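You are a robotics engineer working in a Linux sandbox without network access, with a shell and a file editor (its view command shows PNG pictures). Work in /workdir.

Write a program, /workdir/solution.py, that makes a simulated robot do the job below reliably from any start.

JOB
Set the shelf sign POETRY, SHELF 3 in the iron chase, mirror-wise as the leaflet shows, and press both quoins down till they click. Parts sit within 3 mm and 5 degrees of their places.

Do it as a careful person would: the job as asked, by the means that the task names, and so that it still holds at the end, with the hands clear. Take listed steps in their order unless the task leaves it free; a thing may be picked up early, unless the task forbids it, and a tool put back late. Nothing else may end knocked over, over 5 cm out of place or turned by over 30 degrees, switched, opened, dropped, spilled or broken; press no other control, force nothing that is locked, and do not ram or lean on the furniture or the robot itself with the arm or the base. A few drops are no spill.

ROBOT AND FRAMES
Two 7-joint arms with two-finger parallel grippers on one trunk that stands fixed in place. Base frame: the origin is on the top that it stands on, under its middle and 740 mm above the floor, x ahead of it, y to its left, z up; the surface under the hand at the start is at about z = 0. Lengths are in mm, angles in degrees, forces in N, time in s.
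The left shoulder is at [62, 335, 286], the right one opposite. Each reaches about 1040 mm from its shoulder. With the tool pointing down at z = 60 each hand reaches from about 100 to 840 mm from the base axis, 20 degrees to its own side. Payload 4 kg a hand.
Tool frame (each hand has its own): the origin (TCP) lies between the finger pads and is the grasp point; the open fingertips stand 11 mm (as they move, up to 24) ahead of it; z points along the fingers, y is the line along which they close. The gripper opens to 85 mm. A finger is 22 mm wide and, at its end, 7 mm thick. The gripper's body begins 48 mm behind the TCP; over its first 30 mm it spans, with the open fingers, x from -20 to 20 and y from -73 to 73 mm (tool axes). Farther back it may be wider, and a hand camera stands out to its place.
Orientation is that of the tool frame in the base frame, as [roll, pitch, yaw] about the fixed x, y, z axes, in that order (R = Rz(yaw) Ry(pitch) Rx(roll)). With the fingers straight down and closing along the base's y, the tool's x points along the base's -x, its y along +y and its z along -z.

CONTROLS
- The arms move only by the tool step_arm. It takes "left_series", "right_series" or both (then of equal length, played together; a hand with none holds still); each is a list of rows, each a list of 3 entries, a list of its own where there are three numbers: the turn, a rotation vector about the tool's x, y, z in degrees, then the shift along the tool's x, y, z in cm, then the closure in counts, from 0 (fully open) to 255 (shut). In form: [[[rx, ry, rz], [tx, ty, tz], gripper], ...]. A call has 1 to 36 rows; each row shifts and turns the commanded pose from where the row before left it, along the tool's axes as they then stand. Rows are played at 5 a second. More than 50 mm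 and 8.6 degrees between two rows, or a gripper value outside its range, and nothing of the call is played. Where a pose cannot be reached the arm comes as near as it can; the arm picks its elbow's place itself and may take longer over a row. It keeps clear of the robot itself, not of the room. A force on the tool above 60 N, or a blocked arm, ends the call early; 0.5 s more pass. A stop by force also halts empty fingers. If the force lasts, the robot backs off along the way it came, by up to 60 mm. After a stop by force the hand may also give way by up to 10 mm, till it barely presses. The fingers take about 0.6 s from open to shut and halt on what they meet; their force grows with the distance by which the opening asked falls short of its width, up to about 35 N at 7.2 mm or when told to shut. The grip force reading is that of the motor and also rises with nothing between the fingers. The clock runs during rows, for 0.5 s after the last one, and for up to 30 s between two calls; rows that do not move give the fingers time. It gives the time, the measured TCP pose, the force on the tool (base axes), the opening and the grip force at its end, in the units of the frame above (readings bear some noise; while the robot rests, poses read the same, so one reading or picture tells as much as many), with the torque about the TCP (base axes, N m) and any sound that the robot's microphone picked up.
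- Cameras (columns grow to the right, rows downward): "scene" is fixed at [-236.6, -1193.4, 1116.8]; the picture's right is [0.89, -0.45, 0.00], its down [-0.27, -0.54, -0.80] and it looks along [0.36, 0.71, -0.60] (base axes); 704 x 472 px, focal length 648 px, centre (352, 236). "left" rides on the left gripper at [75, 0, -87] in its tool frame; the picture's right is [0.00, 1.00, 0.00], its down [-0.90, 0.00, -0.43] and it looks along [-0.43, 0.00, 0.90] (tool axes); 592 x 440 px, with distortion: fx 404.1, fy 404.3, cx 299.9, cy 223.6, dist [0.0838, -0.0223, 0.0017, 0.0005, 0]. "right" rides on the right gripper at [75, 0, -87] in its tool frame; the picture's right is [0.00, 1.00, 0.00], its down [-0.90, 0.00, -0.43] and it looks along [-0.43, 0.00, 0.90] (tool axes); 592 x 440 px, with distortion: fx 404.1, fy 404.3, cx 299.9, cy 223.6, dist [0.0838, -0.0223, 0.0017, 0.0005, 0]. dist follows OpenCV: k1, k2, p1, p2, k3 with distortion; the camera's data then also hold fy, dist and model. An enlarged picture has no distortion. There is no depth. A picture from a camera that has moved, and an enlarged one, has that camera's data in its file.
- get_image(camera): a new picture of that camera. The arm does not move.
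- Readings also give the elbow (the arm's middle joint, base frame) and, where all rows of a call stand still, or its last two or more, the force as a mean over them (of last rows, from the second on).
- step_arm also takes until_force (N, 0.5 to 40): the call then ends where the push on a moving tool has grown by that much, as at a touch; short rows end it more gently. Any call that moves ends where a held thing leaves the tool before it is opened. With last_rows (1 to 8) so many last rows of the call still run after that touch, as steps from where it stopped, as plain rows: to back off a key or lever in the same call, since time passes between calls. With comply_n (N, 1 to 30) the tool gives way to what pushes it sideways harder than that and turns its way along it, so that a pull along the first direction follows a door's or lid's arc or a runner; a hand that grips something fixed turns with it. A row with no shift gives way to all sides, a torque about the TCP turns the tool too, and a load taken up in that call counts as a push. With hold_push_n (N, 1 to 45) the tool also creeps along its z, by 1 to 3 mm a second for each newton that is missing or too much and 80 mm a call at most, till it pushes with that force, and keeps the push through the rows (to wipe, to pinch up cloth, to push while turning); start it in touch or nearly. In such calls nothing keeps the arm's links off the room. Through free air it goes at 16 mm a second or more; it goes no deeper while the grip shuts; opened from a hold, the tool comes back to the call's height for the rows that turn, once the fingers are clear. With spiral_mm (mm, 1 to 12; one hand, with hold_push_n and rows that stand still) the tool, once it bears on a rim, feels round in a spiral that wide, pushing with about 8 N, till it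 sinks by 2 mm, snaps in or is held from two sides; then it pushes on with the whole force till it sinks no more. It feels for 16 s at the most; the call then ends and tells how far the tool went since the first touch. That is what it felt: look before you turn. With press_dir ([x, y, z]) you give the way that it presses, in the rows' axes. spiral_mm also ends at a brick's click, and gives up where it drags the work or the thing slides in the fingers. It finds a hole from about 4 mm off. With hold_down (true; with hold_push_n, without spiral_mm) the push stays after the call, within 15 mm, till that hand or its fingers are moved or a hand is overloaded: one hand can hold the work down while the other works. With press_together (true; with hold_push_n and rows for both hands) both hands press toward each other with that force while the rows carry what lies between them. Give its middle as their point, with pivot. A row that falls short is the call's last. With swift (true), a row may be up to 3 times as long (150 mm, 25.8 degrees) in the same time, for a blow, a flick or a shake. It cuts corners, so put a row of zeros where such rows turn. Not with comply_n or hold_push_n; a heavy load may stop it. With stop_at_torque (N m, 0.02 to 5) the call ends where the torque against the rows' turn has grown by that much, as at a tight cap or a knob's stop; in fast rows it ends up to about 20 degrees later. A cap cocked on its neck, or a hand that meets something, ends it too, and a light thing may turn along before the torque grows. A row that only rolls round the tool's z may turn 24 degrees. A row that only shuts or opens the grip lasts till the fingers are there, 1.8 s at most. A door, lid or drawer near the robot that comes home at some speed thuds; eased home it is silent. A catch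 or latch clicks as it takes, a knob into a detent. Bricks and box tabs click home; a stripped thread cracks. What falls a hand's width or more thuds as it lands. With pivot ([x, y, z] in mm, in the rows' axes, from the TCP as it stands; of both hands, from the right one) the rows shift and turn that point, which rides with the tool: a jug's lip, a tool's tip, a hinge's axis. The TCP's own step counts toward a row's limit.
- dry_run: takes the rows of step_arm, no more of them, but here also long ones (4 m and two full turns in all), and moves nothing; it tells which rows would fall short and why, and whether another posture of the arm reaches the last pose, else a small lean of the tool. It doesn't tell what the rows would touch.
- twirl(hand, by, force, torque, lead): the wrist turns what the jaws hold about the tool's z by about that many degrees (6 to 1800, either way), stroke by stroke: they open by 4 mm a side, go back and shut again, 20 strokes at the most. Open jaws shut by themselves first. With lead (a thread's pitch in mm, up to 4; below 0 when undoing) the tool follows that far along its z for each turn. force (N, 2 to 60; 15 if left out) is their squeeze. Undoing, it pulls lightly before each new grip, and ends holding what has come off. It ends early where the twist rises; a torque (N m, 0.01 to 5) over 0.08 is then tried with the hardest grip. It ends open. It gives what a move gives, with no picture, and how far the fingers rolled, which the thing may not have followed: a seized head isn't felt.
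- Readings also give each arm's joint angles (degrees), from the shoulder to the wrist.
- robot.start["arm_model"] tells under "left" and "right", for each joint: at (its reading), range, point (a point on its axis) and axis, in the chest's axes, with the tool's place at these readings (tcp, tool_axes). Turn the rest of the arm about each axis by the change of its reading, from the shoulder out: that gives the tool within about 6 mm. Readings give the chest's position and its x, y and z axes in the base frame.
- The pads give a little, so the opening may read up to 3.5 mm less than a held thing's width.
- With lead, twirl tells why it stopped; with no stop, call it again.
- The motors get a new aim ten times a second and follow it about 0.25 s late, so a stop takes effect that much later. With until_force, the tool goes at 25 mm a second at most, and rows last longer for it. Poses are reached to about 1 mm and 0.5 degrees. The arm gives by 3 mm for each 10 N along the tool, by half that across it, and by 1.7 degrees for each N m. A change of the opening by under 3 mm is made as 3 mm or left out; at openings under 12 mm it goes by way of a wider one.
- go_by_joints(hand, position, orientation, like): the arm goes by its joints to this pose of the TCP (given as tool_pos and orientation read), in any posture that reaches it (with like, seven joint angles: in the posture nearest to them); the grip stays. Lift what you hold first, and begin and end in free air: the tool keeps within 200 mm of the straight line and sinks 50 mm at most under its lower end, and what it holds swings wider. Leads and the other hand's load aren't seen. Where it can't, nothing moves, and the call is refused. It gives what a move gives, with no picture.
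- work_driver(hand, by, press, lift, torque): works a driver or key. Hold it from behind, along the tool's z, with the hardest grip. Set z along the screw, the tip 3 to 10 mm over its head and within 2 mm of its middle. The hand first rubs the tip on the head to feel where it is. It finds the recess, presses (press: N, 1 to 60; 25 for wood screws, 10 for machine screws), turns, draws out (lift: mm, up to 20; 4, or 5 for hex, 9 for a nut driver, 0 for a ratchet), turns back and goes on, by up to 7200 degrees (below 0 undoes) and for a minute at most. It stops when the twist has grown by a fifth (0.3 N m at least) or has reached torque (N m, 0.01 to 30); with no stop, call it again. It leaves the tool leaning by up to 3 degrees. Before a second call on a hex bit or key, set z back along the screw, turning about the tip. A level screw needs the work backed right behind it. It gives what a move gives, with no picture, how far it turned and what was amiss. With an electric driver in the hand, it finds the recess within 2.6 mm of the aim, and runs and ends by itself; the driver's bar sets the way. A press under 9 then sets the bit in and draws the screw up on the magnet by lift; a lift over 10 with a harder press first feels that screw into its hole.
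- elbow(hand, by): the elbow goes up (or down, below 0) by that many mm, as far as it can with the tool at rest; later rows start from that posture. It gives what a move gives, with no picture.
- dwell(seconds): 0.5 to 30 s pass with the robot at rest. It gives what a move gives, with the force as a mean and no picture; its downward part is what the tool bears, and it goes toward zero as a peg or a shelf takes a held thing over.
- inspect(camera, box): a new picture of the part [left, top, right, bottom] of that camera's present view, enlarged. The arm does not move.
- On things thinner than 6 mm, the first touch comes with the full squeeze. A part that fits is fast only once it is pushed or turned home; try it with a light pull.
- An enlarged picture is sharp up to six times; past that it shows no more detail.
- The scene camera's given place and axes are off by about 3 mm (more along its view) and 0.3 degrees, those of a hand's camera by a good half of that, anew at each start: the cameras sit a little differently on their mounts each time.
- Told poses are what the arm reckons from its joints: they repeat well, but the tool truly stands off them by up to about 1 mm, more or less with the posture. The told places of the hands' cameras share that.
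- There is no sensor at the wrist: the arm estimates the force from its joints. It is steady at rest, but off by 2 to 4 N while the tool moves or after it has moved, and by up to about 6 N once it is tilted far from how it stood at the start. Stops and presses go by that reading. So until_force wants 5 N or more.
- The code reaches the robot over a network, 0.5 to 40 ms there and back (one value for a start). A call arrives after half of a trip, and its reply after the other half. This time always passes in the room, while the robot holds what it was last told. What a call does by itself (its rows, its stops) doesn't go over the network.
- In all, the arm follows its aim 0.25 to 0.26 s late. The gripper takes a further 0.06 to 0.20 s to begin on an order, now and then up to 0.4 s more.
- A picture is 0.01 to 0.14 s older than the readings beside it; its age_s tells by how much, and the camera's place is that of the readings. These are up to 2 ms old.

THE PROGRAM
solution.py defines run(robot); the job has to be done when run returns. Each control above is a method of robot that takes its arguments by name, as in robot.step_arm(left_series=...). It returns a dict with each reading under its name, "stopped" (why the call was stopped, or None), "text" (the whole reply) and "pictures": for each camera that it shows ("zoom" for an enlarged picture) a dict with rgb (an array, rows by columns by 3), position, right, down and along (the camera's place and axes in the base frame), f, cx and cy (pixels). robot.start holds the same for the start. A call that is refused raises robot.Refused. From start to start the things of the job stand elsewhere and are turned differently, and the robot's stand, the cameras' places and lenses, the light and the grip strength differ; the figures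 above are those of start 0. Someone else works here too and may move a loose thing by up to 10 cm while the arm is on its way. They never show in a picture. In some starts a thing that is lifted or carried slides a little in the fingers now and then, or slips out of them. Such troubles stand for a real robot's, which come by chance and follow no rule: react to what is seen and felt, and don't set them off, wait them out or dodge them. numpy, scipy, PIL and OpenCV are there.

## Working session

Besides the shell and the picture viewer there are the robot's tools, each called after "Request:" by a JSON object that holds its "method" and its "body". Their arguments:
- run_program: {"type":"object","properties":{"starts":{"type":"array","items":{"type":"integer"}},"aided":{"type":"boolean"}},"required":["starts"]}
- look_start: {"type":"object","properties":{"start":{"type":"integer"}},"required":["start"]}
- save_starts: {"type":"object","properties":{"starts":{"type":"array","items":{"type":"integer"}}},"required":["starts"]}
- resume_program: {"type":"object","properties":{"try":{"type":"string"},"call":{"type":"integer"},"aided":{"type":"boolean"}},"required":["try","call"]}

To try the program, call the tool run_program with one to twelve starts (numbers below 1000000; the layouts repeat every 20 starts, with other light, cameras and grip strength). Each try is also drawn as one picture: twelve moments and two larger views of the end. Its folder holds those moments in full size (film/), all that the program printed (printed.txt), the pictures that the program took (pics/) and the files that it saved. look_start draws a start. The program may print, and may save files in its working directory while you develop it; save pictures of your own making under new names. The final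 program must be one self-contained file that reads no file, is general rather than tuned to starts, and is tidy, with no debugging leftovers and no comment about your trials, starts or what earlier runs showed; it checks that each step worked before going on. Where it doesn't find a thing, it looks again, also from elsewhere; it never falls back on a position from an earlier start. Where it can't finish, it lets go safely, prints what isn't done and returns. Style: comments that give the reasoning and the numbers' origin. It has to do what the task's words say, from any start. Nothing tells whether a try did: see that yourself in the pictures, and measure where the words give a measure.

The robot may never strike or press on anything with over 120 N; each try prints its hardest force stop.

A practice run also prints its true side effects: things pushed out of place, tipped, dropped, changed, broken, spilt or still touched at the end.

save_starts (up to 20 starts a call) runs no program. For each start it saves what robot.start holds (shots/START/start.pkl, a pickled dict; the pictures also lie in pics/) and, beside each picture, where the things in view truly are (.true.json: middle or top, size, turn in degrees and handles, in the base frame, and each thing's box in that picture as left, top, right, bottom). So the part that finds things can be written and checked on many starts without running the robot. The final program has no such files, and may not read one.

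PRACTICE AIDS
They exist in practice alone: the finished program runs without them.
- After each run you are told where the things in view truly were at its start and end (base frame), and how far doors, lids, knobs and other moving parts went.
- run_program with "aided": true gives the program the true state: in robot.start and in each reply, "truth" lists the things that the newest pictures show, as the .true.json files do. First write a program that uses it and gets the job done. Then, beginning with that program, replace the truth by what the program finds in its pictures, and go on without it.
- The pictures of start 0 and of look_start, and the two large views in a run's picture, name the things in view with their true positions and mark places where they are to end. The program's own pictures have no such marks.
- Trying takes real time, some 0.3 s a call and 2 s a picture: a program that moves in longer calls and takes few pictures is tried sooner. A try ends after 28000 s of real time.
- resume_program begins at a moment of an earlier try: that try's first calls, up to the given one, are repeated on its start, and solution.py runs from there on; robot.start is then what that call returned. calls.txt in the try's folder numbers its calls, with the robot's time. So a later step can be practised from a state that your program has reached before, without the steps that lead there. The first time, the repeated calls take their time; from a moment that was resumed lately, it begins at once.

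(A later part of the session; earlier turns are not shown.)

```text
[900, 300, 40] {'stopped': None, 'text': 'left hand would fall short: row 1, 2 (row 1: joint 4 at its end (1 is at the shoulder); short by 153.0 mm and 5.0 degrees; no clear posture reaches the last pose from here)', 'left hand would fall short': 'row 1, 2 (row 1: joint 4 at its end (1 is at the shoulder); short by 153.0 mm and 5.0 degrees; no clear posture reaches the last pose from here)', 'pictures': {}} 0.4327535629272461
[60, 0, 40] {'stopped': None, 'text': "left hand would fall short: row 2 (row 2: the arm would meet the robot's body; short by 93.0 mm and 0.0 degrees; no clear posture reaches the last pose from here)", 'left hand would fall short': "row 2 (row 2: the arm would meet the robot's body; short by 93.0 mm and 0.0 degrees; no clear posture reaches the last pose from here)", 'pictures': {}} 0.7177510261535645
[100, -40, 40] {'stopped': None, 'text': 'every row is in reach', 'every row is in reach': '', 'pictures': {}} 1.012603998184204
[360, -490, 340] {'stopped': None, 'text': 'left hand would fall short: row 1, 2 (row 1: joint 6 at its end (1 is at the shoulder); short by 277.0 mm and 7.0 degrees; no clear posture reaches the last pose from here)', 'left hand would fall short': 'row 1, 2 (row 1: joint 6 at its end (1 is at the shoulder); short by 277.0 mm and 7.0 degrees; no clear posture reaches the last pose from here)', 'pictures': {}} 1.3378078937530518

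start 105: the program ran to its end; ended at 28 s after 31 calls; force stops 0; side effects: none; picture: runs/010_start105/film.png
truly, at the start (base frame, mm): iron chase middle [340.0, -82.0, 8.0], turned -100.0 degrees; narrow quad middle [156.0, -22.0, 9.0], turned 5.0 degrees; letter p block middle [468.0, -189.0, 12.0], turned 77.0 degrees; letter o block middle [523.0, -218.0, 12.0], turned -17.0 degrees; letter e block middle [98.0, -41.0, 12.0], turned 150.0 degrees; letter t block middle [390.0, -328.0, 18.0], turned -60.0 degrees; letter r block middle [234.0, -470.0, 12.0], turned 139.0 degrees; letter y block middle [623.0, -341.0, 12.0], turned 25.0 degrees; narrow quad middle [271.0, -291.0, 9.0], turned 54.0 degrees; long reglet middle [465.0, -55.0, 9.0], turned -82.0 degrees; letter s block middle [525.0, -329.0, 12.0], turned 84.0 degrees; letter h block middle [318.0, 380.0, 12.0], turned 37.0 degrees; letter e block middle [242.0, 92.0, 12.0], turned 38.0 degrees; letter l block middle [337.0, 272.0, 12.0], turned -172.0 degrees; letter f block middle [453.0, 164.0, 18.0], turned 105.0 degrees; word space block middle [296.0, 109.0, 9.0], turned 6.0 degrees
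truly, at the end (base frame, mm): iron chase middle [340.0, -82.0, 8.0], turned -100.0 degrees; narrow quad middle [156.0, -22.0, 9.0], turned 5.0 degrees; letter p block middle [468.0, -189.0, 12.0], turned 77.0 degrees; letter o block middle [523.0, -218.0, 12.0], turned -17.0 degrees; letter e block middle [98.0, -41.0, 12.0], turned 150.0 degrees; letter t block middle [390.0, -328.0, 18.0], turned -60.0 degrees; letter r block middle [234.0, -470.0, 12.0], turned 139.0 degrees; letter y block middle [623.0, -341.0, 12.0], turned 25.0 degrees; narrow quad middle [271.0, -291.0, 9.0], turned 54.0 degrees; long reglet middle [465.0, -55.0, 9.0], turned -82.0 degrees; letter s block middle [525.0, -329.0, 12.0], turned 84.0 degrees; letter h block middle [318.0, 380.0, 12.0], turned 37.0 degrees; letter e block middle [242.0, 92.0, 12.0], turned 38.0 degrees; letter l block middle [337.0, 272.0, 12.0], turned -172.0 degrees; letter f block middle [453.0, 164.0, 18.0], turned 105.0 degrees; word space block middle [296.0, 109.0, 9.0], turned 6.0 degrees
 340] err [-0.6  0.6  0.6] [ 0.    0.09 -0.16] F [-0.1, -1.4, -0.4] op 85.2 0.1 j [115.  -9.  88. 104. -12.  66.  68.] None t 23.4 
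go right [ 360 -300  340] err [-0.7 -0.1 -0.3] [ 0.2   0.09 -0.16] F [-0.6, 3.2, -1.2] op 85.2 0.0 j [ 88. -27.  76. 105.   4.  77.  77.] None t 25.1 
go right [ 360 -490  340] err [-1.1  0.1 -0.7] [ 0.1 -0.  -0.1] F [-0.1, 2.2, -1.6] op 85.2 0.1 j [ 84. -41.  86.  90.  18.  93.  91.] None t 26.7 
grip right 112 op 48.0 0.0 [359.0, -489.7, 339.3] F [-0.1, 2.0, -1.5] t 27.8 None
21.91322636604309
[150, 300, 40] {'stopped': None, 'text': "left hand would fall short: row 1, 2 (row 1: the arm would meet the robot's body; short by 65.0 mm and 4.0 degrees; no clear posture reaches the last pose from here; it does with the tool turned by [0.0, 30.0, 0.0] degrees about the base axes)", 'left hand would fall short': "row 1, 2 (row 1: the arm would meet the robot's body; short by 65.0 mm and 4.0 degrees; no clear posture reaches the last pose from here; it does with the tool turned by [0.0, 30.0, 0.0] degrees about the base axes)", 'pictures': {}} 0.2753715515136719
[900, 300, 40] {'stopped': None, 'text': 'left hand would fall short: row 1, 2 (row 1: joint 4 at its end (1 is at the shoulder); short by 153.0 mm and 5.0 degrees; no clear posture reaches the last pose from here)', 'left hand would fall short': 'row 1, 2 (row 1: joint 4 at its end (1 is at the shoulder); short by 153.0 mm and 5.0 degrees; no clear posture reaches the last pose from here)', 'pictures': {}} 0.638303279876709
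[60, 0, 40] {'stopped': None, 'text': "left hand would fall short: row 2 (row 2: the arm would meet the robot's body; short by 91.0 mm and 0.0 degrees; no clear posture reaches the last pose from here)", 'left hand would fall short': "row 2 (row 2: the arm would meet the robot's body; short by 91.0 mm and 0.0 degrees; no clear posture reaches the last pose from here)", 'pictures': {}} 0.9789502620697021
[100, -40, 40] {'stopped': None, 'text': 'every row is in reach', 'every row is in reach': '', 'pictures': {}} 1.298708438873291
[360, -490, 340] {'stopped': None, 'text': 'left hand would fall short: row 1, 2 (row 1: joint 6 at its end (1 is at the shoulder); short by 277.0 mm and 7.0 degrees; no clear posture reaches the last pose from here)', 'left hand would fall short': 'row 1, 2 (row 1: joint 6 at its end (1 is at the shoulder); short by 277.0 mm and 7.0 degrees; no clear posture reaches the last pose from here)', 'pictures': {}} 1.7475080490112305

start 106: the program ran to its end; ended at 31 s after 31 calls; force stops 0; side effects: none; picture: runs/010_start106/film.png
truly, at the start (base frame, mm): iron chase middle [296.0, 18.0, 8.0], turned -88.0 degrees; narrow quad middle [333.0, 156.0, 9.0], turned -115.0 degrees; letter p block middle [393.0, -337.0, 18.0], turned 44.0 degrees; letter o block middle [479.0, -427.0, 12.0], turned 79.0 degrees; letter e block middle [381.0, 354.0, 18.0], turned -9.0 degrees; letter t block middle [44.0, -113.0, 12.0], turned 43.0 degrees; letter r block middle [219.0, -183.0, 12.0], turned 55.0 degrees; letter y block middle [411.0, -422.0, 12.0], turned 105.0 degrees; narrow quad middle [514.0, -324.0, 9.0], turned -45.0 degrees; long reglet middle [424.0, 11.0, 9.0], turned 81.0 degrees; letter s block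 middle [222.0, -378.0, 12.0], turned -34.0 degrees; letter h block middle [455.0, 125.0, 12.0], turned 81.0 degrees; letter e block middle [263.0, 194.0, 12.0], turned 127.0 degrees; letter l block middle [181.0, 226.0, 12.0], turned -61.0 degrees; letter f block middle [165.0, 73.0, 12.0], turned 31.0 degrees; word space block middle [249.0, 457.0, 9.0], turned -38.0 degrees
truly, at the end (base frame, mm): iron chase middle [296.0, 18.0, 8.0], turned -88.0 degrees; narrow quad middle [333.0, 156.0, 9.0], turned -115.0 degrees; letter p block middle [393.0, -337.0, 18.0], turned 44.0 degrees; letter o block middle [479.0, -427.0, 12.0], turned 79.0 degrees; letter e block middle [381.0, 354.0, 18.0], turned -9.0 degrees; letter t block middle [44.0, -113.0, 12.0], turned 43.0 degrees; letter r block middle [219.0, -183.0, 12.0], turned 55.0 degrees; letter y block middle [411.0, -422.0, 12.0], turned 105.0 degrees; narrow quad middle [514.0, -324.0, 9.0], turned -45.0 degrees; long reglet middle [424.0, 11.0, 9.0], turned 81.0 degrees; letter s block middle [222.0, -378.0, 12.0], turned -34.0 degrees; letter h block middle [455.0, 125.0, 12.0], turned 81.0 degrees; letter e block middle [263.0, 194.0, 12.0], turned 127.0 degrees; letter l block middle [181.0, 226.0, 12.0], turned -61.0 degrees; letter f block middle [165.0, 73.0, 12.0], turned 31.0 degrees; word space block middle [249.0, 457.0, 9.0], turned -38.0 degrees
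[360.2, 489.8, 340.2] F [-0.4, 1.3, -2.1] t 22.5 None
grip right 0 op 85.2 0.0 [379.5, -400.4, 339.6] F [-0.5, 0.7, 0.5] t 23.3 None
go right [ 360 -110  340] err [ 0.7 -0.9  0.3] [ 0.    0.09 -0.06] F [-0.6, 1.1, -0.2] op 85.2 0.1 j [ -1.   3. -21. 102. -21.  69.  77.] None t 26.1 
go right [ 360 -300  340] err [ 0.   0.3 -0.1] [-0.    0.09  0.04] F [-0.1, 1.0, 1.1] op 85.2 0.0 j [-19.   1.  -3. 103. -21.  82. 110.] None t 28.4 
go right [ 360 -490  340] err [-0.8  0.  -0.1] [ 0.1   0.09 -0.06] F [0.3, 2.2, -0.3] op 85.2 0.0 j [-36.  14.   9.  89. -18.  94. 136.] None t 30.0 
grip right 112 op 48.3 0.2 [360.1, -489.0, 339.8] F [-0.1, 1.7, -0.2] t 31.1 None
24.32010269165039
[150, 300, 40] {'stopped': None, 'text': "left hand would fall short: row 1, 2 (row 1: the arm would meet the robot's body; short by 64.0 mm and 4.0 degrees; no clear posture reaches the last pose from here)", 'left hand would fall short': "row 1, 2 (row 1: the arm would meet the robot's body; short by 64.0 mm and 4.0 degrees; no clear posture reaches the last pose from here)", 'pictures': {}} 0.30307865142822266
[900, 300, 40] {'stopped': None, 'text': 'left hand would fall short: row 1, 2 (row 1: joint 4 at its end (1 is at the shoulder); short by 153.0 mm and 6.0 degrees; no clear posture reaches the last pose from here)', 'left hand would fall short': 'row 1, 2 (row 1: joint 4 at its end (1 is at the shoulder); short by 153.0 mm and 6.0 degrees; no clear posture reaches the last pose from here)', 'pictures': {}} 0.9185290336608887
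[60, 0, 40] {'stopped': None, 'text': "left hand would fall short: row 2 (row 2: the arm would meet the robot's body; short by 93.0 mm and 0.0 degrees; no clear posture reaches the last pose from here)", 'left hand would fall short': "row 2 (row 2: the arm would meet the robot's body; short by 93.0 mm and 0.0 degrees; no clear posture reaches the last pose from here)", 'pictures': {}} 1.2888429164886475
[100, -40, 40] {'stopped': None, 'text': 'every row is in reach', 'every row is in reach': '', 'pictures': {}} 1.6658260822296143
[360, -490, 340] {'stopped': None, 'text': 'left hand would fall short: row 1, 2 (row 1: joint 6 at its end (1 is at the shoulder); short by 277.0 mm and 7.0 degrees; no clear posture reaches the last pose from here)', 'left hand would fall short': 'row 1, 2 (row 1: joint 6 at its end (1 is at the shoulder); short by 277.0 mm and 7.0 degrees; no clear posture reaches the last pose from here)', 'pictures': {}} 2.0730905532836914

start 107: the program ran to its end; ended at 35 s after 31 calls; force stops 0; side effects: none; picture: runs/010_start107/film.png
truly, at the start (base frame, mm): iron chase middle [326.0, 81.0, 8.0], turned -91.0 degrees; narrow quad middle [356.0, 398.0, 15.0], turned -148.0 degrees; letter p block middle [365.0, -380.0, 12.0], turned -100.0 degrees; letter o block middle [572.0, -208.0, 12.0], turned 7.0 degrees; letter e block middle [199.0, 482.0, 12.0], turned -113.0 degrees; letter t block middle [54.0, 108.0, 12.0], turned 106.0 degrees; letter r block middle [179.0, -73.0, 12.0], turned 119.0 degrees; letter y block middle [515.0, -178.0, 12.0], turned 82.0 degrees; narrow quad middle [403.0, -298.0, 15.0], turned -114.0 degrees; long reglet middle [429.0, 106.0, 9.0], turned -86.0 degrees; letter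 s block middle [180.0, -152.0, 12.0], turned 40.0 degrees; letter h block middle [159.0, 343.0, 12.0], turned -160.0 degrees; letter e block middle [298.0, 540.0, 12.0], turned 125.0 degrees; letter l block middle [513.0, 397.0, 12.0], turned 111.0 degrees; letter f block middle [243.0, 425.0, 12.0], turned -2.0 degrees; word space block middle [206.0, 121.0, 9.0], turned -156.0 degrees
truly, at the end (base frame, mm): iron chase middle [326.0, 81.0, 8.0], turned -91.0 degrees; narrow quad middle [356.0, 398.0, 15.0], turned -148.0 degrees; letter p block middle [365.0, -380.0, 12.0], turned -100.0 degrees; letter o block middle [572.0, -208.0, 12.0], turned 7.0 degrees; letter e block middle [199.0, 482.0, 12.0], turned -113.0 degrees; letter t block middle [54.0, 108.0, 12.0], turned 106.0 degrees; letter r block middle [179.0, -73.0, 12.0], turned 119.0 degrees; letter y block middle [515.0, -178.0, 12.0], turned 82.0 degrees; narrow quad middle [403.0, -298.0, 15.0], turned -114.0 degrees; long reglet middle [429.0, 106.0, 9.0], turned -86.0 degrees; letter s block middle [180.0, -152.0, 12.0], turned 40.0 degrees; letter h block middle [159.0, 343.0, 12.0], turned -160.0 degrees; letter e block middle [298.0, 540.0, 12.0], turned 125.0 degrees; letter l block middle [513.0, 397.0, 12.0], turned 111.0 degrees; letter f block middle [243.0, 425.0, 12.0], turned -2.0 degrees; word space block middle [206.0, 121.0, 9.0], turned -156.0 degrees
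4 -0.6  0.3] [-0.1  -0.19 -0.17] F [-1.2, -0.1, 1.7] op 85.3 0.1 j [ 18.   2.  -1. 103. -22.  69.  78.] None t 29.9 
go right [ 360 -300  340] err [ 0.4  0.7 -0.2] [-0.1  -0.19 -0.07] F [-0.8, 0.6, 1.0] op 85.3 0.1 j [ -0.   1.  16. 104. -21.  82. 110.] None t 32.3 
go right [ 360 -490  340] err [ 0.3  0.1 -0.1] [-0.   -0.19 -0.07] F [-0.3, 1.0, 0.1] op 85.3 0.2 j [-18.  15.  33.  90. -22.  96. 142.] None t 33.8 
grip right 112 op 48.3 0.1 [360.5, -489.2, 339.6] F [-0.6, 1.7, 0.4] t 35.0 None
29.172043561935425
[150, 300, 40] {'stopped': None, 'text': 'left hand would fall short: row 1, 2 (row 1: joint 4 at its end (1 is at the shoulder); short by 68.0 mm and 4.0 degrees; no clear posture reaches the last pose from here; it does with the tool turned by [0.0, 30.0, 0.0] degrees about the base axes)', 'left hand would fall short': 'row 1, 2 (row 1: joint 4 at its end (1 is at the shoulder); short by 68.0 mm and 4.0 degrees; no clear posture reaches the last pose from here; it does with the tool turned by [0.0, 30.0, 0.0] degrees about the base axes)', 'pictures': {}} 0.18006563186645508
[900, 300, 40] {'stopped': None, 'text': 'left hand would fall short: row 1, 2 (row 1: joint 4 at its end (1 is at the shoulder); short by 153.0 mm and 5.0 degrees; no clear posture reaches the last pose from here)', 'left hand would fall short': 'row 1, 2 (row 1: joint 4 at its end (1 is at the shoulder); short by 153.0 mm and 5.0 degrees; no clear posture reaches the last pose from here)', 'pictures': {}} 0.4342215061187744
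[60, 0, 40] {'stopped': None, 'text': "left hand would fall short: row 2 (row 2: the arm would meet the robot's body; short by 91.0 mm and 0.0 degrees; no clear posture reaches the last pose from here)", 'left hand would fall short': "row 2 (row 2: the arm would meet the robot's body; short by 91.0 mm and 0.0 degrees; no clear posture reaches the last pose from here)", 'pictures': {}} 0.7494184970855713
[100, -40, 40] {'stopped': None, 'text': 'every row is in reach', 'every row is in reach': '', 'pictures': {}} 0.8220198154449463
[360, -490, 340] {'stopped': None, 'text': 'left hand would fall short: row 1, 2 (row 1: joint 6 at its end (1 is at the shoulder); short by 277.0 mm and 7.0 degrees; no clear posture reaches the last pose from here)', 'left hand would fall short': 'row 1, 2 (row 1: joint 6 at its end (1 is at the shoulder); short by 277.0 mm and 7.0 degrees; no clear posture reaches the last pose from here)', 'pictures': {}} 1.140617847442627

start 108: the program ran to its end; ended at 31 s after 31 calls; force stops 0; side effects: none; picture: runs/010_start108/film.png
truly, at the start (base frame, mm): iron chase middle [379.0, -48.0, 8.0], turned -88.0 degrees; narrow quad middle [406.0, 256.0, 15.0], turned -28.0 degrees; letter p block middle [271.0, -63.0, 12.0], turned -129.0 degrees; letter o block middle [537.0, -297.0, 12.0], turned -4.0 degrees; letter e block middle [527.0, 36.0, 12.0], turned -54.0 degrees; letter t block middle [355.0, -363.0, 18.0], turned -137.0 degrees; letter r block middle [569.0, -387.0, 12.0], turned -101.0 degrees; letter y block middle [175.0, -295.0, 12.0], turned 92.0 degrees; narrow quad middle [634.0, -345.0, 9.0], turned 169.0 degrees; long reglet middle [489.0, -88.0, 9.0], turned -86.0 degrees; letter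 s block middle [261.0, -471.0, 12.0], turned -161.0 degrees; letter h block middle [204.0, 136.0, 12.0], turned -132.0 degrees; letter e block middle [540.0, 320.0, 12.0], turned 174.0 degrees; letter l block middle [337.0, 384.0, 12.0], turned -130.0 degrees; letter f block middle [218.0, 193.0, 12.0], turned -163.0 degrees; word space block middle [256.0, 21.0, 9.0], turned -133.0 degrees
truly, at the end (base frame, mm): iron chase middle [379.0, -48.0, 8.0], turned -88.0 degrees; narrow quad middle [406.0, 256.0, 15.0], turned -28.0 degrees; letter p block middle [271.0, -63.0, 12.0], turned -129.0 degrees; letter o block middle [537.0, -297.0, 12.0], turned -4.0 degrees; letter e block middle [527.0, 36.0, 12.0], turned -54.0 degrees; letter t block middle [355.0, -363.0, 18.0], turned -137.0 degrees; letter r block middle [569.0, -387.0, 12.0], turned -101.0 degrees; letter y block middle [175.0, -295.0, 12.0], turned 92.0 degrees; narrow quad middle [634.0, -345.0, 9.0], turned 169.0 degrees; long reglet middle [489.0, -88.0, 9.0], turned -86.0 degrees; letter s block middle [261.0, -471.0, 12.0], turned -161.0 degrees; letter h block middle [204.0, 136.0, 12.0], turned -132.0 degrees; letter e block middle [540.0, 320.0, 12.0], turned 174.0 degrees; letter l block middle [337.0, 384.0, 12.0], turned -130.0 degrees; letter f block middle [218.0, 193.0, 12.0], turned -163.0 degrees; word space block middle [256.0, 21.0, 9.0], turned -133.0 degrees
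err [-0.3 -0.6 -0.3] [-0.1  0.  -0.2] F [-0.8, 0.3, 2.0] op 85.2 0.0 j [-35.   6. -58. 102. -16.  68.  72.] None t 26.0 
go right [ 360 -300  340] err [ 0.3  1.2 -0.3] [-0.1  0.  -0.1] F [-0.8, -0.3, 0.8] op 85.2 0.1 j [-55.   3. -40. 103. -20.  81. 108.] None t 28.3 
go right [ 360 -490  340] err [-0.3 -0.2 -0.5] [ 0.1 -0.  -0.1] F [-1.2, 1.2, 2.4] op 85.2 0.0 j [-68.  17. -34.  88.  -9.  91. 125.] None t 29.8 
grip right 112 op 48.5 0.1 [359.5, -488.9, 339.1] F [-1.3, 0.9, 2.3] t 30.9 None
20.794922351837158
[150, 300, 40] {'stopped': None, 'text': 'left hand would fall short: row 1, 2 (row 1: joint 4 at its end (1 is at the shoulder); short by 65.0 mm and 4.0 degrees; no clear posture reaches the last pose from here; it does with the tool turned by [0.0, 30.0, 0.0] degrees about the base axes)', 'left hand would fall short': 'row 1, 2 (row 1: joint 4 at its end (1 is at the shoulder); short by 65.0 mm and 4.0 degrees; no clear posture reaches the last pose from here; it does with the tool turned by [0.0, 30.0, 0.0] degrees about the base axes)', 'pictures': {}} 0.17789530754089355
[900, 300, 40] {'stopped': None, 'text': 'left hand would fall short: row 1, 2 (row 1: joint 4 at its end (1 is at the shoulder); short by 153.0 mm and 5.0 degrees; no clear posture reaches the last pose from here)', 'left hand would fall short': 'row 1, 2 (row 1: joint 4 at its end (1 is at the shoulder); short by 153.0 mm and 5.0 degrees; no clear posture reaches the last pose from here)', 'pictures': {}} 0.6090571880340576
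[60, 0, 40] {'stopped': None, 'text': "left hand would fall short: row 2 (row 2: the arm would meet the robot's body; short by 91.0 mm and 0.0 degrees; no clear posture reaches the last pose from here)", 'left hand would fall short': "row 2 (row 2: the arm would meet the robot's body; short by 91.0 mm and 0.0 degrees; no clear posture reaches the last pose from here)", 'pictures': {}} 0.8978886604309082
[100, -40, 40] {'stopped': None, 'text': 'every row is in reach', 'every row is in reach': '', 'pictures': {}} 0.9825344085693359
[360, -490, 340] {'stopped': None, 'text': 'left hand would fall short: row 1, 2 (row 1: joint 6 at its end (1 is at the shoulder); short by 277.0 mm and 7.0 degrees; no clear posture reaches the last pose from here)', 'left hand would fall short': 'row 1, 2 (row 1: joint 6 at its end (1 is at the shoulder); short by 277.0 mm and 7.0 degrees; no clear posture reaches the last pose from here)', 'pictures': {}} 1.3056507110595703

start 109: the program ran to its end; ended at 32 s after 31 calls; force stops 0; side effects: none; picture: runs/010_start109/film.png
truly, at the start (base frame, mm): iron chase middle [377.0, 7.0, 8.0], turned -85.0 degrees; narrow quad middle [411.0, 472.0, 9.0], turned -41.0 degrees; letter p block middle [387.0, -318.0, 18.0], turned -65.0 degrees; letter o block middle [286.0, -412.0, 12.0], turned -119.0 degrees; letter e block middle [430.0, 181.0, 18.0], turned 9.0 degrees; letter t block middle [300.0, -245.0, 12.0], turned 75.0 degrees; letter r block middle [260.0, -137.0, 12.0], turned -141.0 degrees; letter y block middle [104.0, -61.0, 12.0], turned -110.0 degrees; narrow quad middle [469.0, -288.0, 15.0], turned -121.0 degrees; long reglet middle [491.0, -25.0, 9.0], turned -90.0 degrees; letter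 s block middle [203.0, -199.0, 12.0], turned 170.0 degrees; letter h block middle [537.0, 167.0, 12.0], turned 37.0 degrees; letter e block middle [251.0, 182.0, 12.0], turned 24.0 degrees; letter l block middle [442.0, 275.0, 18.0], turned 107.0 degrees; letter f block middle [103.0, 150.0, 12.0], turned 119.0 degrees; word space block middle [191.0, 28.0, 9.0], turned 85.0 degrees
truly, at the end (base frame, mm): iron chase middle [377.0, 7.0, 8.0], turned -85.0 degrees; narrow quad middle [411.0, 472.0, 9.0], turned -41.0 degrees; letter p block middle [387.0, -318.0, 18.0], turned -65.0 degrees; letter o block middle [286.0, -412.0, 12.0], turned -119.0 degrees; letter e block middle [430.0, 181.0, 18.0], turned 9.0 degrees; letter t block middle [300.0, -245.0, 12.0], turned 75.0 degrees; letter r block middle [260.0, -137.0, 12.0], turned -141.0 degrees; letter y block middle [104.0, -61.0, 12.0], turned -110.0 degrees; narrow quad middle [469.0, -288.0, 15.0], turned -121.0 degrees; long reglet middle [491.0, -25.0, 9.0], turned -90.0 degrees; letter s block middle [203.0, -199.0, 12.0], turned 170.0 degrees; letter h block middle [537.0, 167.0, 12.0], turned 37.0 degrees; letter e block middle [251.0, 182.0, 12.0], turned 24.0 degrees; letter l block middle [442.0, 275.0, 18.0], turned 107.0 degrees; letter f block middle [103.0, 150.0, 12.0], turned 119.0 degrees; word space block middle [191.0, 28.0, 9.0], turned 85.0 degrees
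 0.0 [359.9, 489.9, 339.8] F [0.3, 1.0, -0.1] t 22.9 None
grip right 0 op 85.3 0.0 [379.9, -400.4, 339.4] F [-2.1, 0.2, 1.2] t 23.7 None
go right [ 360 -110  340] err [ 0.7 -0.4  0. ] [ 0.  -0.  -0.1] F [-3.0, -2.5, -0.2] op 85.3 0.1 j [-13.   3. -34. 102. -20.  69.  76.] None t 26.6 
go right [ 360 -300  340] err [ 0.3  0.4 -0.3] [ 0.  -0.  -0.1] F [-1.8, -0.2, 0.1] op 85.3 0.1 j [-31.   2. -15. 103. -21.  82. 110.] None t 28.9 
go right [ 360 -490  340] err [-0.1 -0.2 -0.5] [ 0.3  -0.09 -0.14] F [-0.8, 0.2, -0.5] op 85.3 0.1 j [-50.  14.  -9.  88. -14.  92. 132.] None t 30.4 
grip right 112 op 48.3 0.1 [359.6, -488.8, 339.4] F [0.6, -0.3, -0.9] t 31.6 None
21.27133345603943
[150, 300, 40] {'stopped': None, 'text': "left hand would fall short: row 1, 2 (row 1: the arm would meet the robot's body; short by 64.0 mm and 4.0 degrees; no clear posture reaches the last pose from here)", 'left hand would fall short': "row 1, 2 (row 1: the arm would meet the robot's body; short by 64.0 mm and 4.0 degrees; no clear posture reaches the last pose from here)", 'pictures': {}} 0.2194986343383789
[900, 300, 40] {'stopped': None, 'text': 'left hand would fall short: row 1, 2 (row 1: joint 4 at its end (1 is at the shoulder); short by 153.0 mm and 5.0 degrees; no clear posture reaches the last pose from here)', 'left hand would fall short': 'row 1, 2 (row 1: joint 4 at its end (1 is at the shoulder); short by 153.0 mm and 5.0 degrees; no clear posture reaches the last pose from here)', 'pictures': {}} 0.47358226776123047
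[60, 0, 40] {'stopped': None, 'text': "left hand would fall short: row 2 (row 2: the arm would meet the robot's body; short by 96.0 mm and 0.0 degrees; no clear posture reaches the last pose from here)", 'left hand would fall short': "row 2 (row 2: the arm would meet the robot's body; short by 96.0 mm and 0.0 degrees; no clear posture reaches the last pose from here)", 'pictures': {}} 0.7688426971435547
[100, -40, 40] {'stopped': None, 'text': 'every row is in reach', 'every row is in reach': '', 'pictures': {}} 1.062683343887329
[360, -490, 340] {'stopped': None, 'text': 'left hand would fall short: row 1, 2 (row 1: joint 6 at its end (1 is at the shoulder); short by 277.0 mm and 7.0 degrees; no clear posture reaches the last pose from here)', 'left hand would fall short': 'row 1, 2 (row 1: joint 6 at its end (1 is at the shoulder); short by 277.0 mm and 7.0 degrees; no clear posture reaches the last pose from here)', 'pictures': {}} 1.4528110027313232

start 110: the program ran to its end; ended at 29 s after 31 calls; force stops 0; side effects: none; picture: runs/010_start110/film.png
truly, at the start (base frame, mm): iron chase middle [326.0, -73.0, 8.0], turned 85.0 degrees; narrow quad middle [409.0, 149.0, 15.0], turned -73.0 degrees; letter p block middle [125.0, -248.0, 12.0], turned 73.0 degrees; letter o block middle [442.0, -13.0, 12.0], turned 39.0 degrees; letter e block middle [245.0, 309.0, 12.0], turned -80.0 degrees; letter t block middle [499.0, -505.0, 12.0], turned 180.0 degrees; letter r block middle [241.0, -266.0, 12.0], turned 163.0 degrees; letter y block middle [398.0, -261.0, 18.0], turned -10.0 degrees; narrow quad middle [458.0, -201.0, 9.0], turned 172.0 degrees; long reglet middle [529.0, 211.0, 9.0], turned -85.0 degrees; letter s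 block middle [439.0, -507.0, 12.0], turned -105.0 degrees; letter h block middle [465.0, 195.0, 18.0], turned 80.0 degrees; letter e block middle [214.0, 100.0, 12.0], turned 28.0 degrees; letter l block middle [381.0, 293.0, 18.0], turned 95.0 degrees; letter f block middle [533.0, -229.0, 12.0], turned -7.0 degrees; word space block middle [285.0, 224.0, 9.0], turned 19.0 degrees
truly, at the end (base frame, mm): iron chase middle [326.0, -73.0, 8.0], turned 85.0 degrees; narrow quad middle [409.0, 149.0, 15.0], turned -73.0 degrees; letter p block middle [125.0, -248.0, 12.0], turned 73.0 degrees; letter o block middle [442.0, -13.0, 12.0], turned 39.0 degrees; letter e block middle [245.0, 309.0, 12.0], turned -80.0 degrees; letter t block middle [499.0, -505.0, 12.0], turned 180.0 degrees; letter r block middle [241.0, -266.0, 12.0], turned 163.0 degrees; letter y block middle [398.0, -261.0, 18.0], turned -10.0 degrees; narrow quad middle [458.0, -201.0, 9.0], turned 172.0 degrees; long reglet middle [529.0, 211.0, 9.0], turned -85.0 degrees; letter s block middle [439.0, -507.0, 12.0], turned -105.0 degrees; letter h block middle [465.0, 195.0, 18.0], turned 80.0 degrees; letter e block middle [214.0, 100.0, 12.0], turned 28.0 degrees; letter l block middle [381.0, 293.0, 18.0], turned 95.0 degrees; letter f block middle [533.0, -229.0, 12.0], turned -7.0 degrees; word space block middle [285.0, 224.0, 9.0], turned 19.0 degrees
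2 op 48.5 0.1 [360.1, 489.7, 339.8] F [0.1, 0.1, -1.0] t 20.8 None
grip right 0 op 85.2 0.0 [379.6, -400.1, 339.8] F [0.3, 0.8, 0.9] t 21.6 None
go right [ 360 -110  340] err [ 0.7 -0.7  0.3] [-0.2  0.  -0.1] F [0.5, -1.1, 0.1] op 85.2 0.0 j [-18.   4. -39. 102. -19.  68.  75.] None t 24.4 
go right [ 360 -300  340] err [0.7 1.  0.2] [-0.2  0.  -0.1] F [-0.2, -1.3, 0.7] op 85.2 0.1 j [-36.   2. -21. 103. -21.  82. 109.] None t 26.7 
go right [ 360 -490  340] err [0.2 0.2 0. ] [-0.   -0.09 -0.14] F [1.0, -1.7, 0.5] op 85.2 0.0 j [-55.  15. -16.  88. -13.  92. 130.] None t 28.2 
grip right 112 op 48.5 0.1 [360.2, -488.6, 339.9] F [0.7, -2.0, 1.0] t 29.3 None
25.106626510620117
[150, 300, 40] {'stopped': None, 'text': "left hand would fall short: row 1, 2 (row 1: the arm would meet the robot's body; short by 64.0 mm and 4.0 degrees; no clear posture reaches the last pose from here)", 'left hand would fall short': "row 1, 2 (row 1: the arm would meet the robot's body; short by 64.0 mm and 4.0 degrees; no clear posture reaches the last pose from here)", 'pictures': {}} 0.1992197036743164
[900, 300, 40] {'stopped': None, 'text': 'left hand would fall short: row 1, 2 (row 1: joint 4 at its end (1 is at the shoulder); short by 153.0 mm and 5.0 degrees; no clear posture reaches the last pose from here)', 'left hand would fall short': 'row 1, 2 (row 1: joint 4 at its end (1 is at the shoulder); short by 153.0 mm and 5.0 degrees; no clear posture reaches the last pose from here)', 'pictures': {}} 0.49399447441101074
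[60, 0, 40] {'stopped': None, 'text': "left hand would fall short: row 2 (row 2: the arm would meet the robot's body; short by 90.0 mm and 0.0 degrees; no clear posture reaches the last pose from here)", 'left hand would fall short': "row 2 (row 2: the arm would meet the robot's body; short by 90.0 mm and 0.0 degrees; no clear posture reaches the last pose from here)", 'pictures': {}} 0.8385913372039795
[100, -40, 40] {'stopped': None, 'text': 'every row is in reach', 'every row is in reach': '', 'pictures': {}} 1.4315698146820068
[360, -490, 340] {'stopped': None, 'text': 'left hand would fall short: row 1, 2 (row 1: joint 6 at its end (1 is at the shoulder); short by 277.0 mm and 7.0 degrees; no clear posture reaches the last pose from here)', 'left hand would fall short': 'row 1, 2 (row 1: joint 6 at its end (1 is at the shoulder); short by 277.0 mm and 7.0 degrees; no clear posture reaches the last pose from here)', 'pictures': {}} 1.8049898147583008

start 111: the program ran to its end; ended at 31 s after 31 calls; force stops 0; side effects: none; picture: runs/010_start111/film.png
truly, at the start (base frame, mm): iron chase middle [373.0, -46.0, 8.0], turned -88.0 degrees; narrow quad middle [311.0, 180.0, 9.0], turned -99.0 degrees; letter p block middle [627.0, -269.0, 12.0], turned -45.0 degrees; letter o block middle [229.0, -38.0, 12.0], turned -177.0 degrees; letter e block middle [324.0, 121.0, 12.0], turned 30.0 degrees; letter t block middle [153.0, 29.0, 12.0], turned -39.0 degrees; letter r block middle [394.0, -476.0, 12.0], turned -25.0 degrees; letter y block middle [513.0, -149.0, 12.0], turned -88.0 degrees; narrow quad middle [204.0, -405.0, 9.0], turned -26.0 degrees; long reglet middle [512.0, -37.0, 9.0], turned -91.0 degrees; letter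 s block middle [385.0, -390.0, 18.0], turned 50.0 degrees; letter h block middle [640.0, 258.0, 12.0], turned 48.0 degrees; letter e block middle [283.0, 392.0, 12.0], turned 161.0 degrees; letter l block middle [263.0, 39.0, 12.0], turned 114.0 degrees; letter f block middle [252.0, 118.0, 12.0], turned 129.0 degrees; word space block middle [215.0, 304.0, 9.0], turned -68.0 degrees
truly, at the end (base frame, mm): iron chase middle [373.0, -46.0, 8.0], turned -88.0 degrees; narrow quad middle [311.0, 180.0, 9.0], turned -99.0 degrees; letter p block middle [627.0, -269.0, 12.0], turned -45.0 degrees; letter o block middle [229.0, -38.0, 12.0], turned -177.0 degrees; letter e block middle [324.0, 121.0, 12.0], turned 30.0 degrees; letter t block middle [153.0, 29.0, 12.0], turned -39.0 degrees; letter r block middle [394.0, -476.0, 12.0], turned -25.0 degrees; letter y block middle [513.0, -149.0, 12.0], turned -88.0 degrees; narrow quad middle [204.0, -405.0, 9.0], turned -26.0 degrees; long reglet middle [512.0, -37.0, 9.0], turned -91.0 degrees; letter s block middle [385.0, -390.0, 18.0], turned 50.0 degrees; letter h block middle [640.0, 258.0, 12.0], turned 48.0 degrees; letter e block middle [283.0, 392.0, 12.0], turned 161.0 degrees; letter l block middle [263.0, 39.0, 12.0], turned 114.0 degrees; letter f block middle [252.0, 118.0, 12.0], turned 129.0 degrees; word space block middle [215.0, 304.0, 9.0], turned -68.0 degrees
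7, 489.6, 339.3] F [-0.7, 0.5, 0.0] t 21.6 None
grip right 0 op 85.1 0.1 [379.9, -400.3, 340.5] F [-2.2, -1.6, 0.6] t 22.4 None
go right [ 360 -110  340] err [ 0.5 -0.5  0. ] [-0.2 -0.   0. ] F [-2.4, -0.7, -0.9] op 85.1 0.1 j [-49.  13. -81. 101.  -6.  65.  61.] None t 25.3 
go right [ 360 -300  340] err [ 0.  -1.1 -0.8] [-0.1 -0.   0. ] F [0.8, 0.2, 0.3] op 85.1 0.2 j [-86.  24. -95. 102.   2.  76.  81.] None t 27.1 
go right [ 360 -490  340] err [0.3 1.  0.2] [-0.1  -0.09 -0.04] F [-0.9, -0.1, 0.5] op 85.1 0.1 j [-90.  37. -86.  87.  15.  92.  95.] None t 29.4 
grip right 112 op 47.9 0.0 [360.2, -489.2, 339.9] F [-1.1, -0.3, 0.2] t 30.6 None
24.315120697021484
[150, 300, 40] {'stopped': None, 'text': 'left hand would fall short: row 1, 2 (row 1: joint 4 at its end (1 is at the shoulder); short by 65.0 mm and 4.0 degrees; no clear posture reaches the last pose from here)', 'left hand would fall short': 'row 1, 2 (row 1: joint 4 at its end (1 is at the shoulder); short by 65.0 mm and 4.0 degrees; no clear posture reaches the last pose from here)', 'pictures': {}} 0.21221566200256348
[900, 300, 40] {'stopped': None, 'text': 'left hand would fall short: row 1, 2 (row 1: joint 4 at its end (1 is at the shoulder); short by 153.0 mm and 5.0 degrees; no clear posture reaches the last pose from here)', 'left hand would fall short': 'row 1, 2 (row 1: joint 4 at its end (1 is at the shoulder); short by 153.0 mm and 5.0 degrees; no clear posture reaches the last pose from here)', 'pictures': {}} 0.5839459896087646
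[60, 0, 40] {'stopped': None, 'text': "left hand would fall short: row 2 (row 2: the arm would meet the robot's body; short by 91.0 mm and 0.0 degrees; no clear posture reaches the last pose from here)", 'left hand would fall short': "row 2 (row 2: the arm would meet the robot's body; short by 91.0 mm and 0.0 degrees; no clear posture reaches the last pose from here)", 'pictures': {}} 0.9403159618377686
[100, -40, 40] {'stopped': None, 'text': 'every row is in reach', 'every row is in reach': '', 'pictures': {}} 1.3065261840820312
[360, -490, 340] {'stopped': None, 'text': 'left hand would fall short: row 1, 2 (row 1: joint 6 at its end (1 is at the shoulder); short by 277.0 mm and 7.0 degrees; no clear posture reaches the last pose from here)', 'left hand would fall short': 'row 1, 2 (row 1: joint 6 at its end (1 is at the shoulder); short by 277.0 mm and 7.0 degrees; no clear posture reaches the last pose from here)', 'pictures': {}} 1.7151343822479248
```

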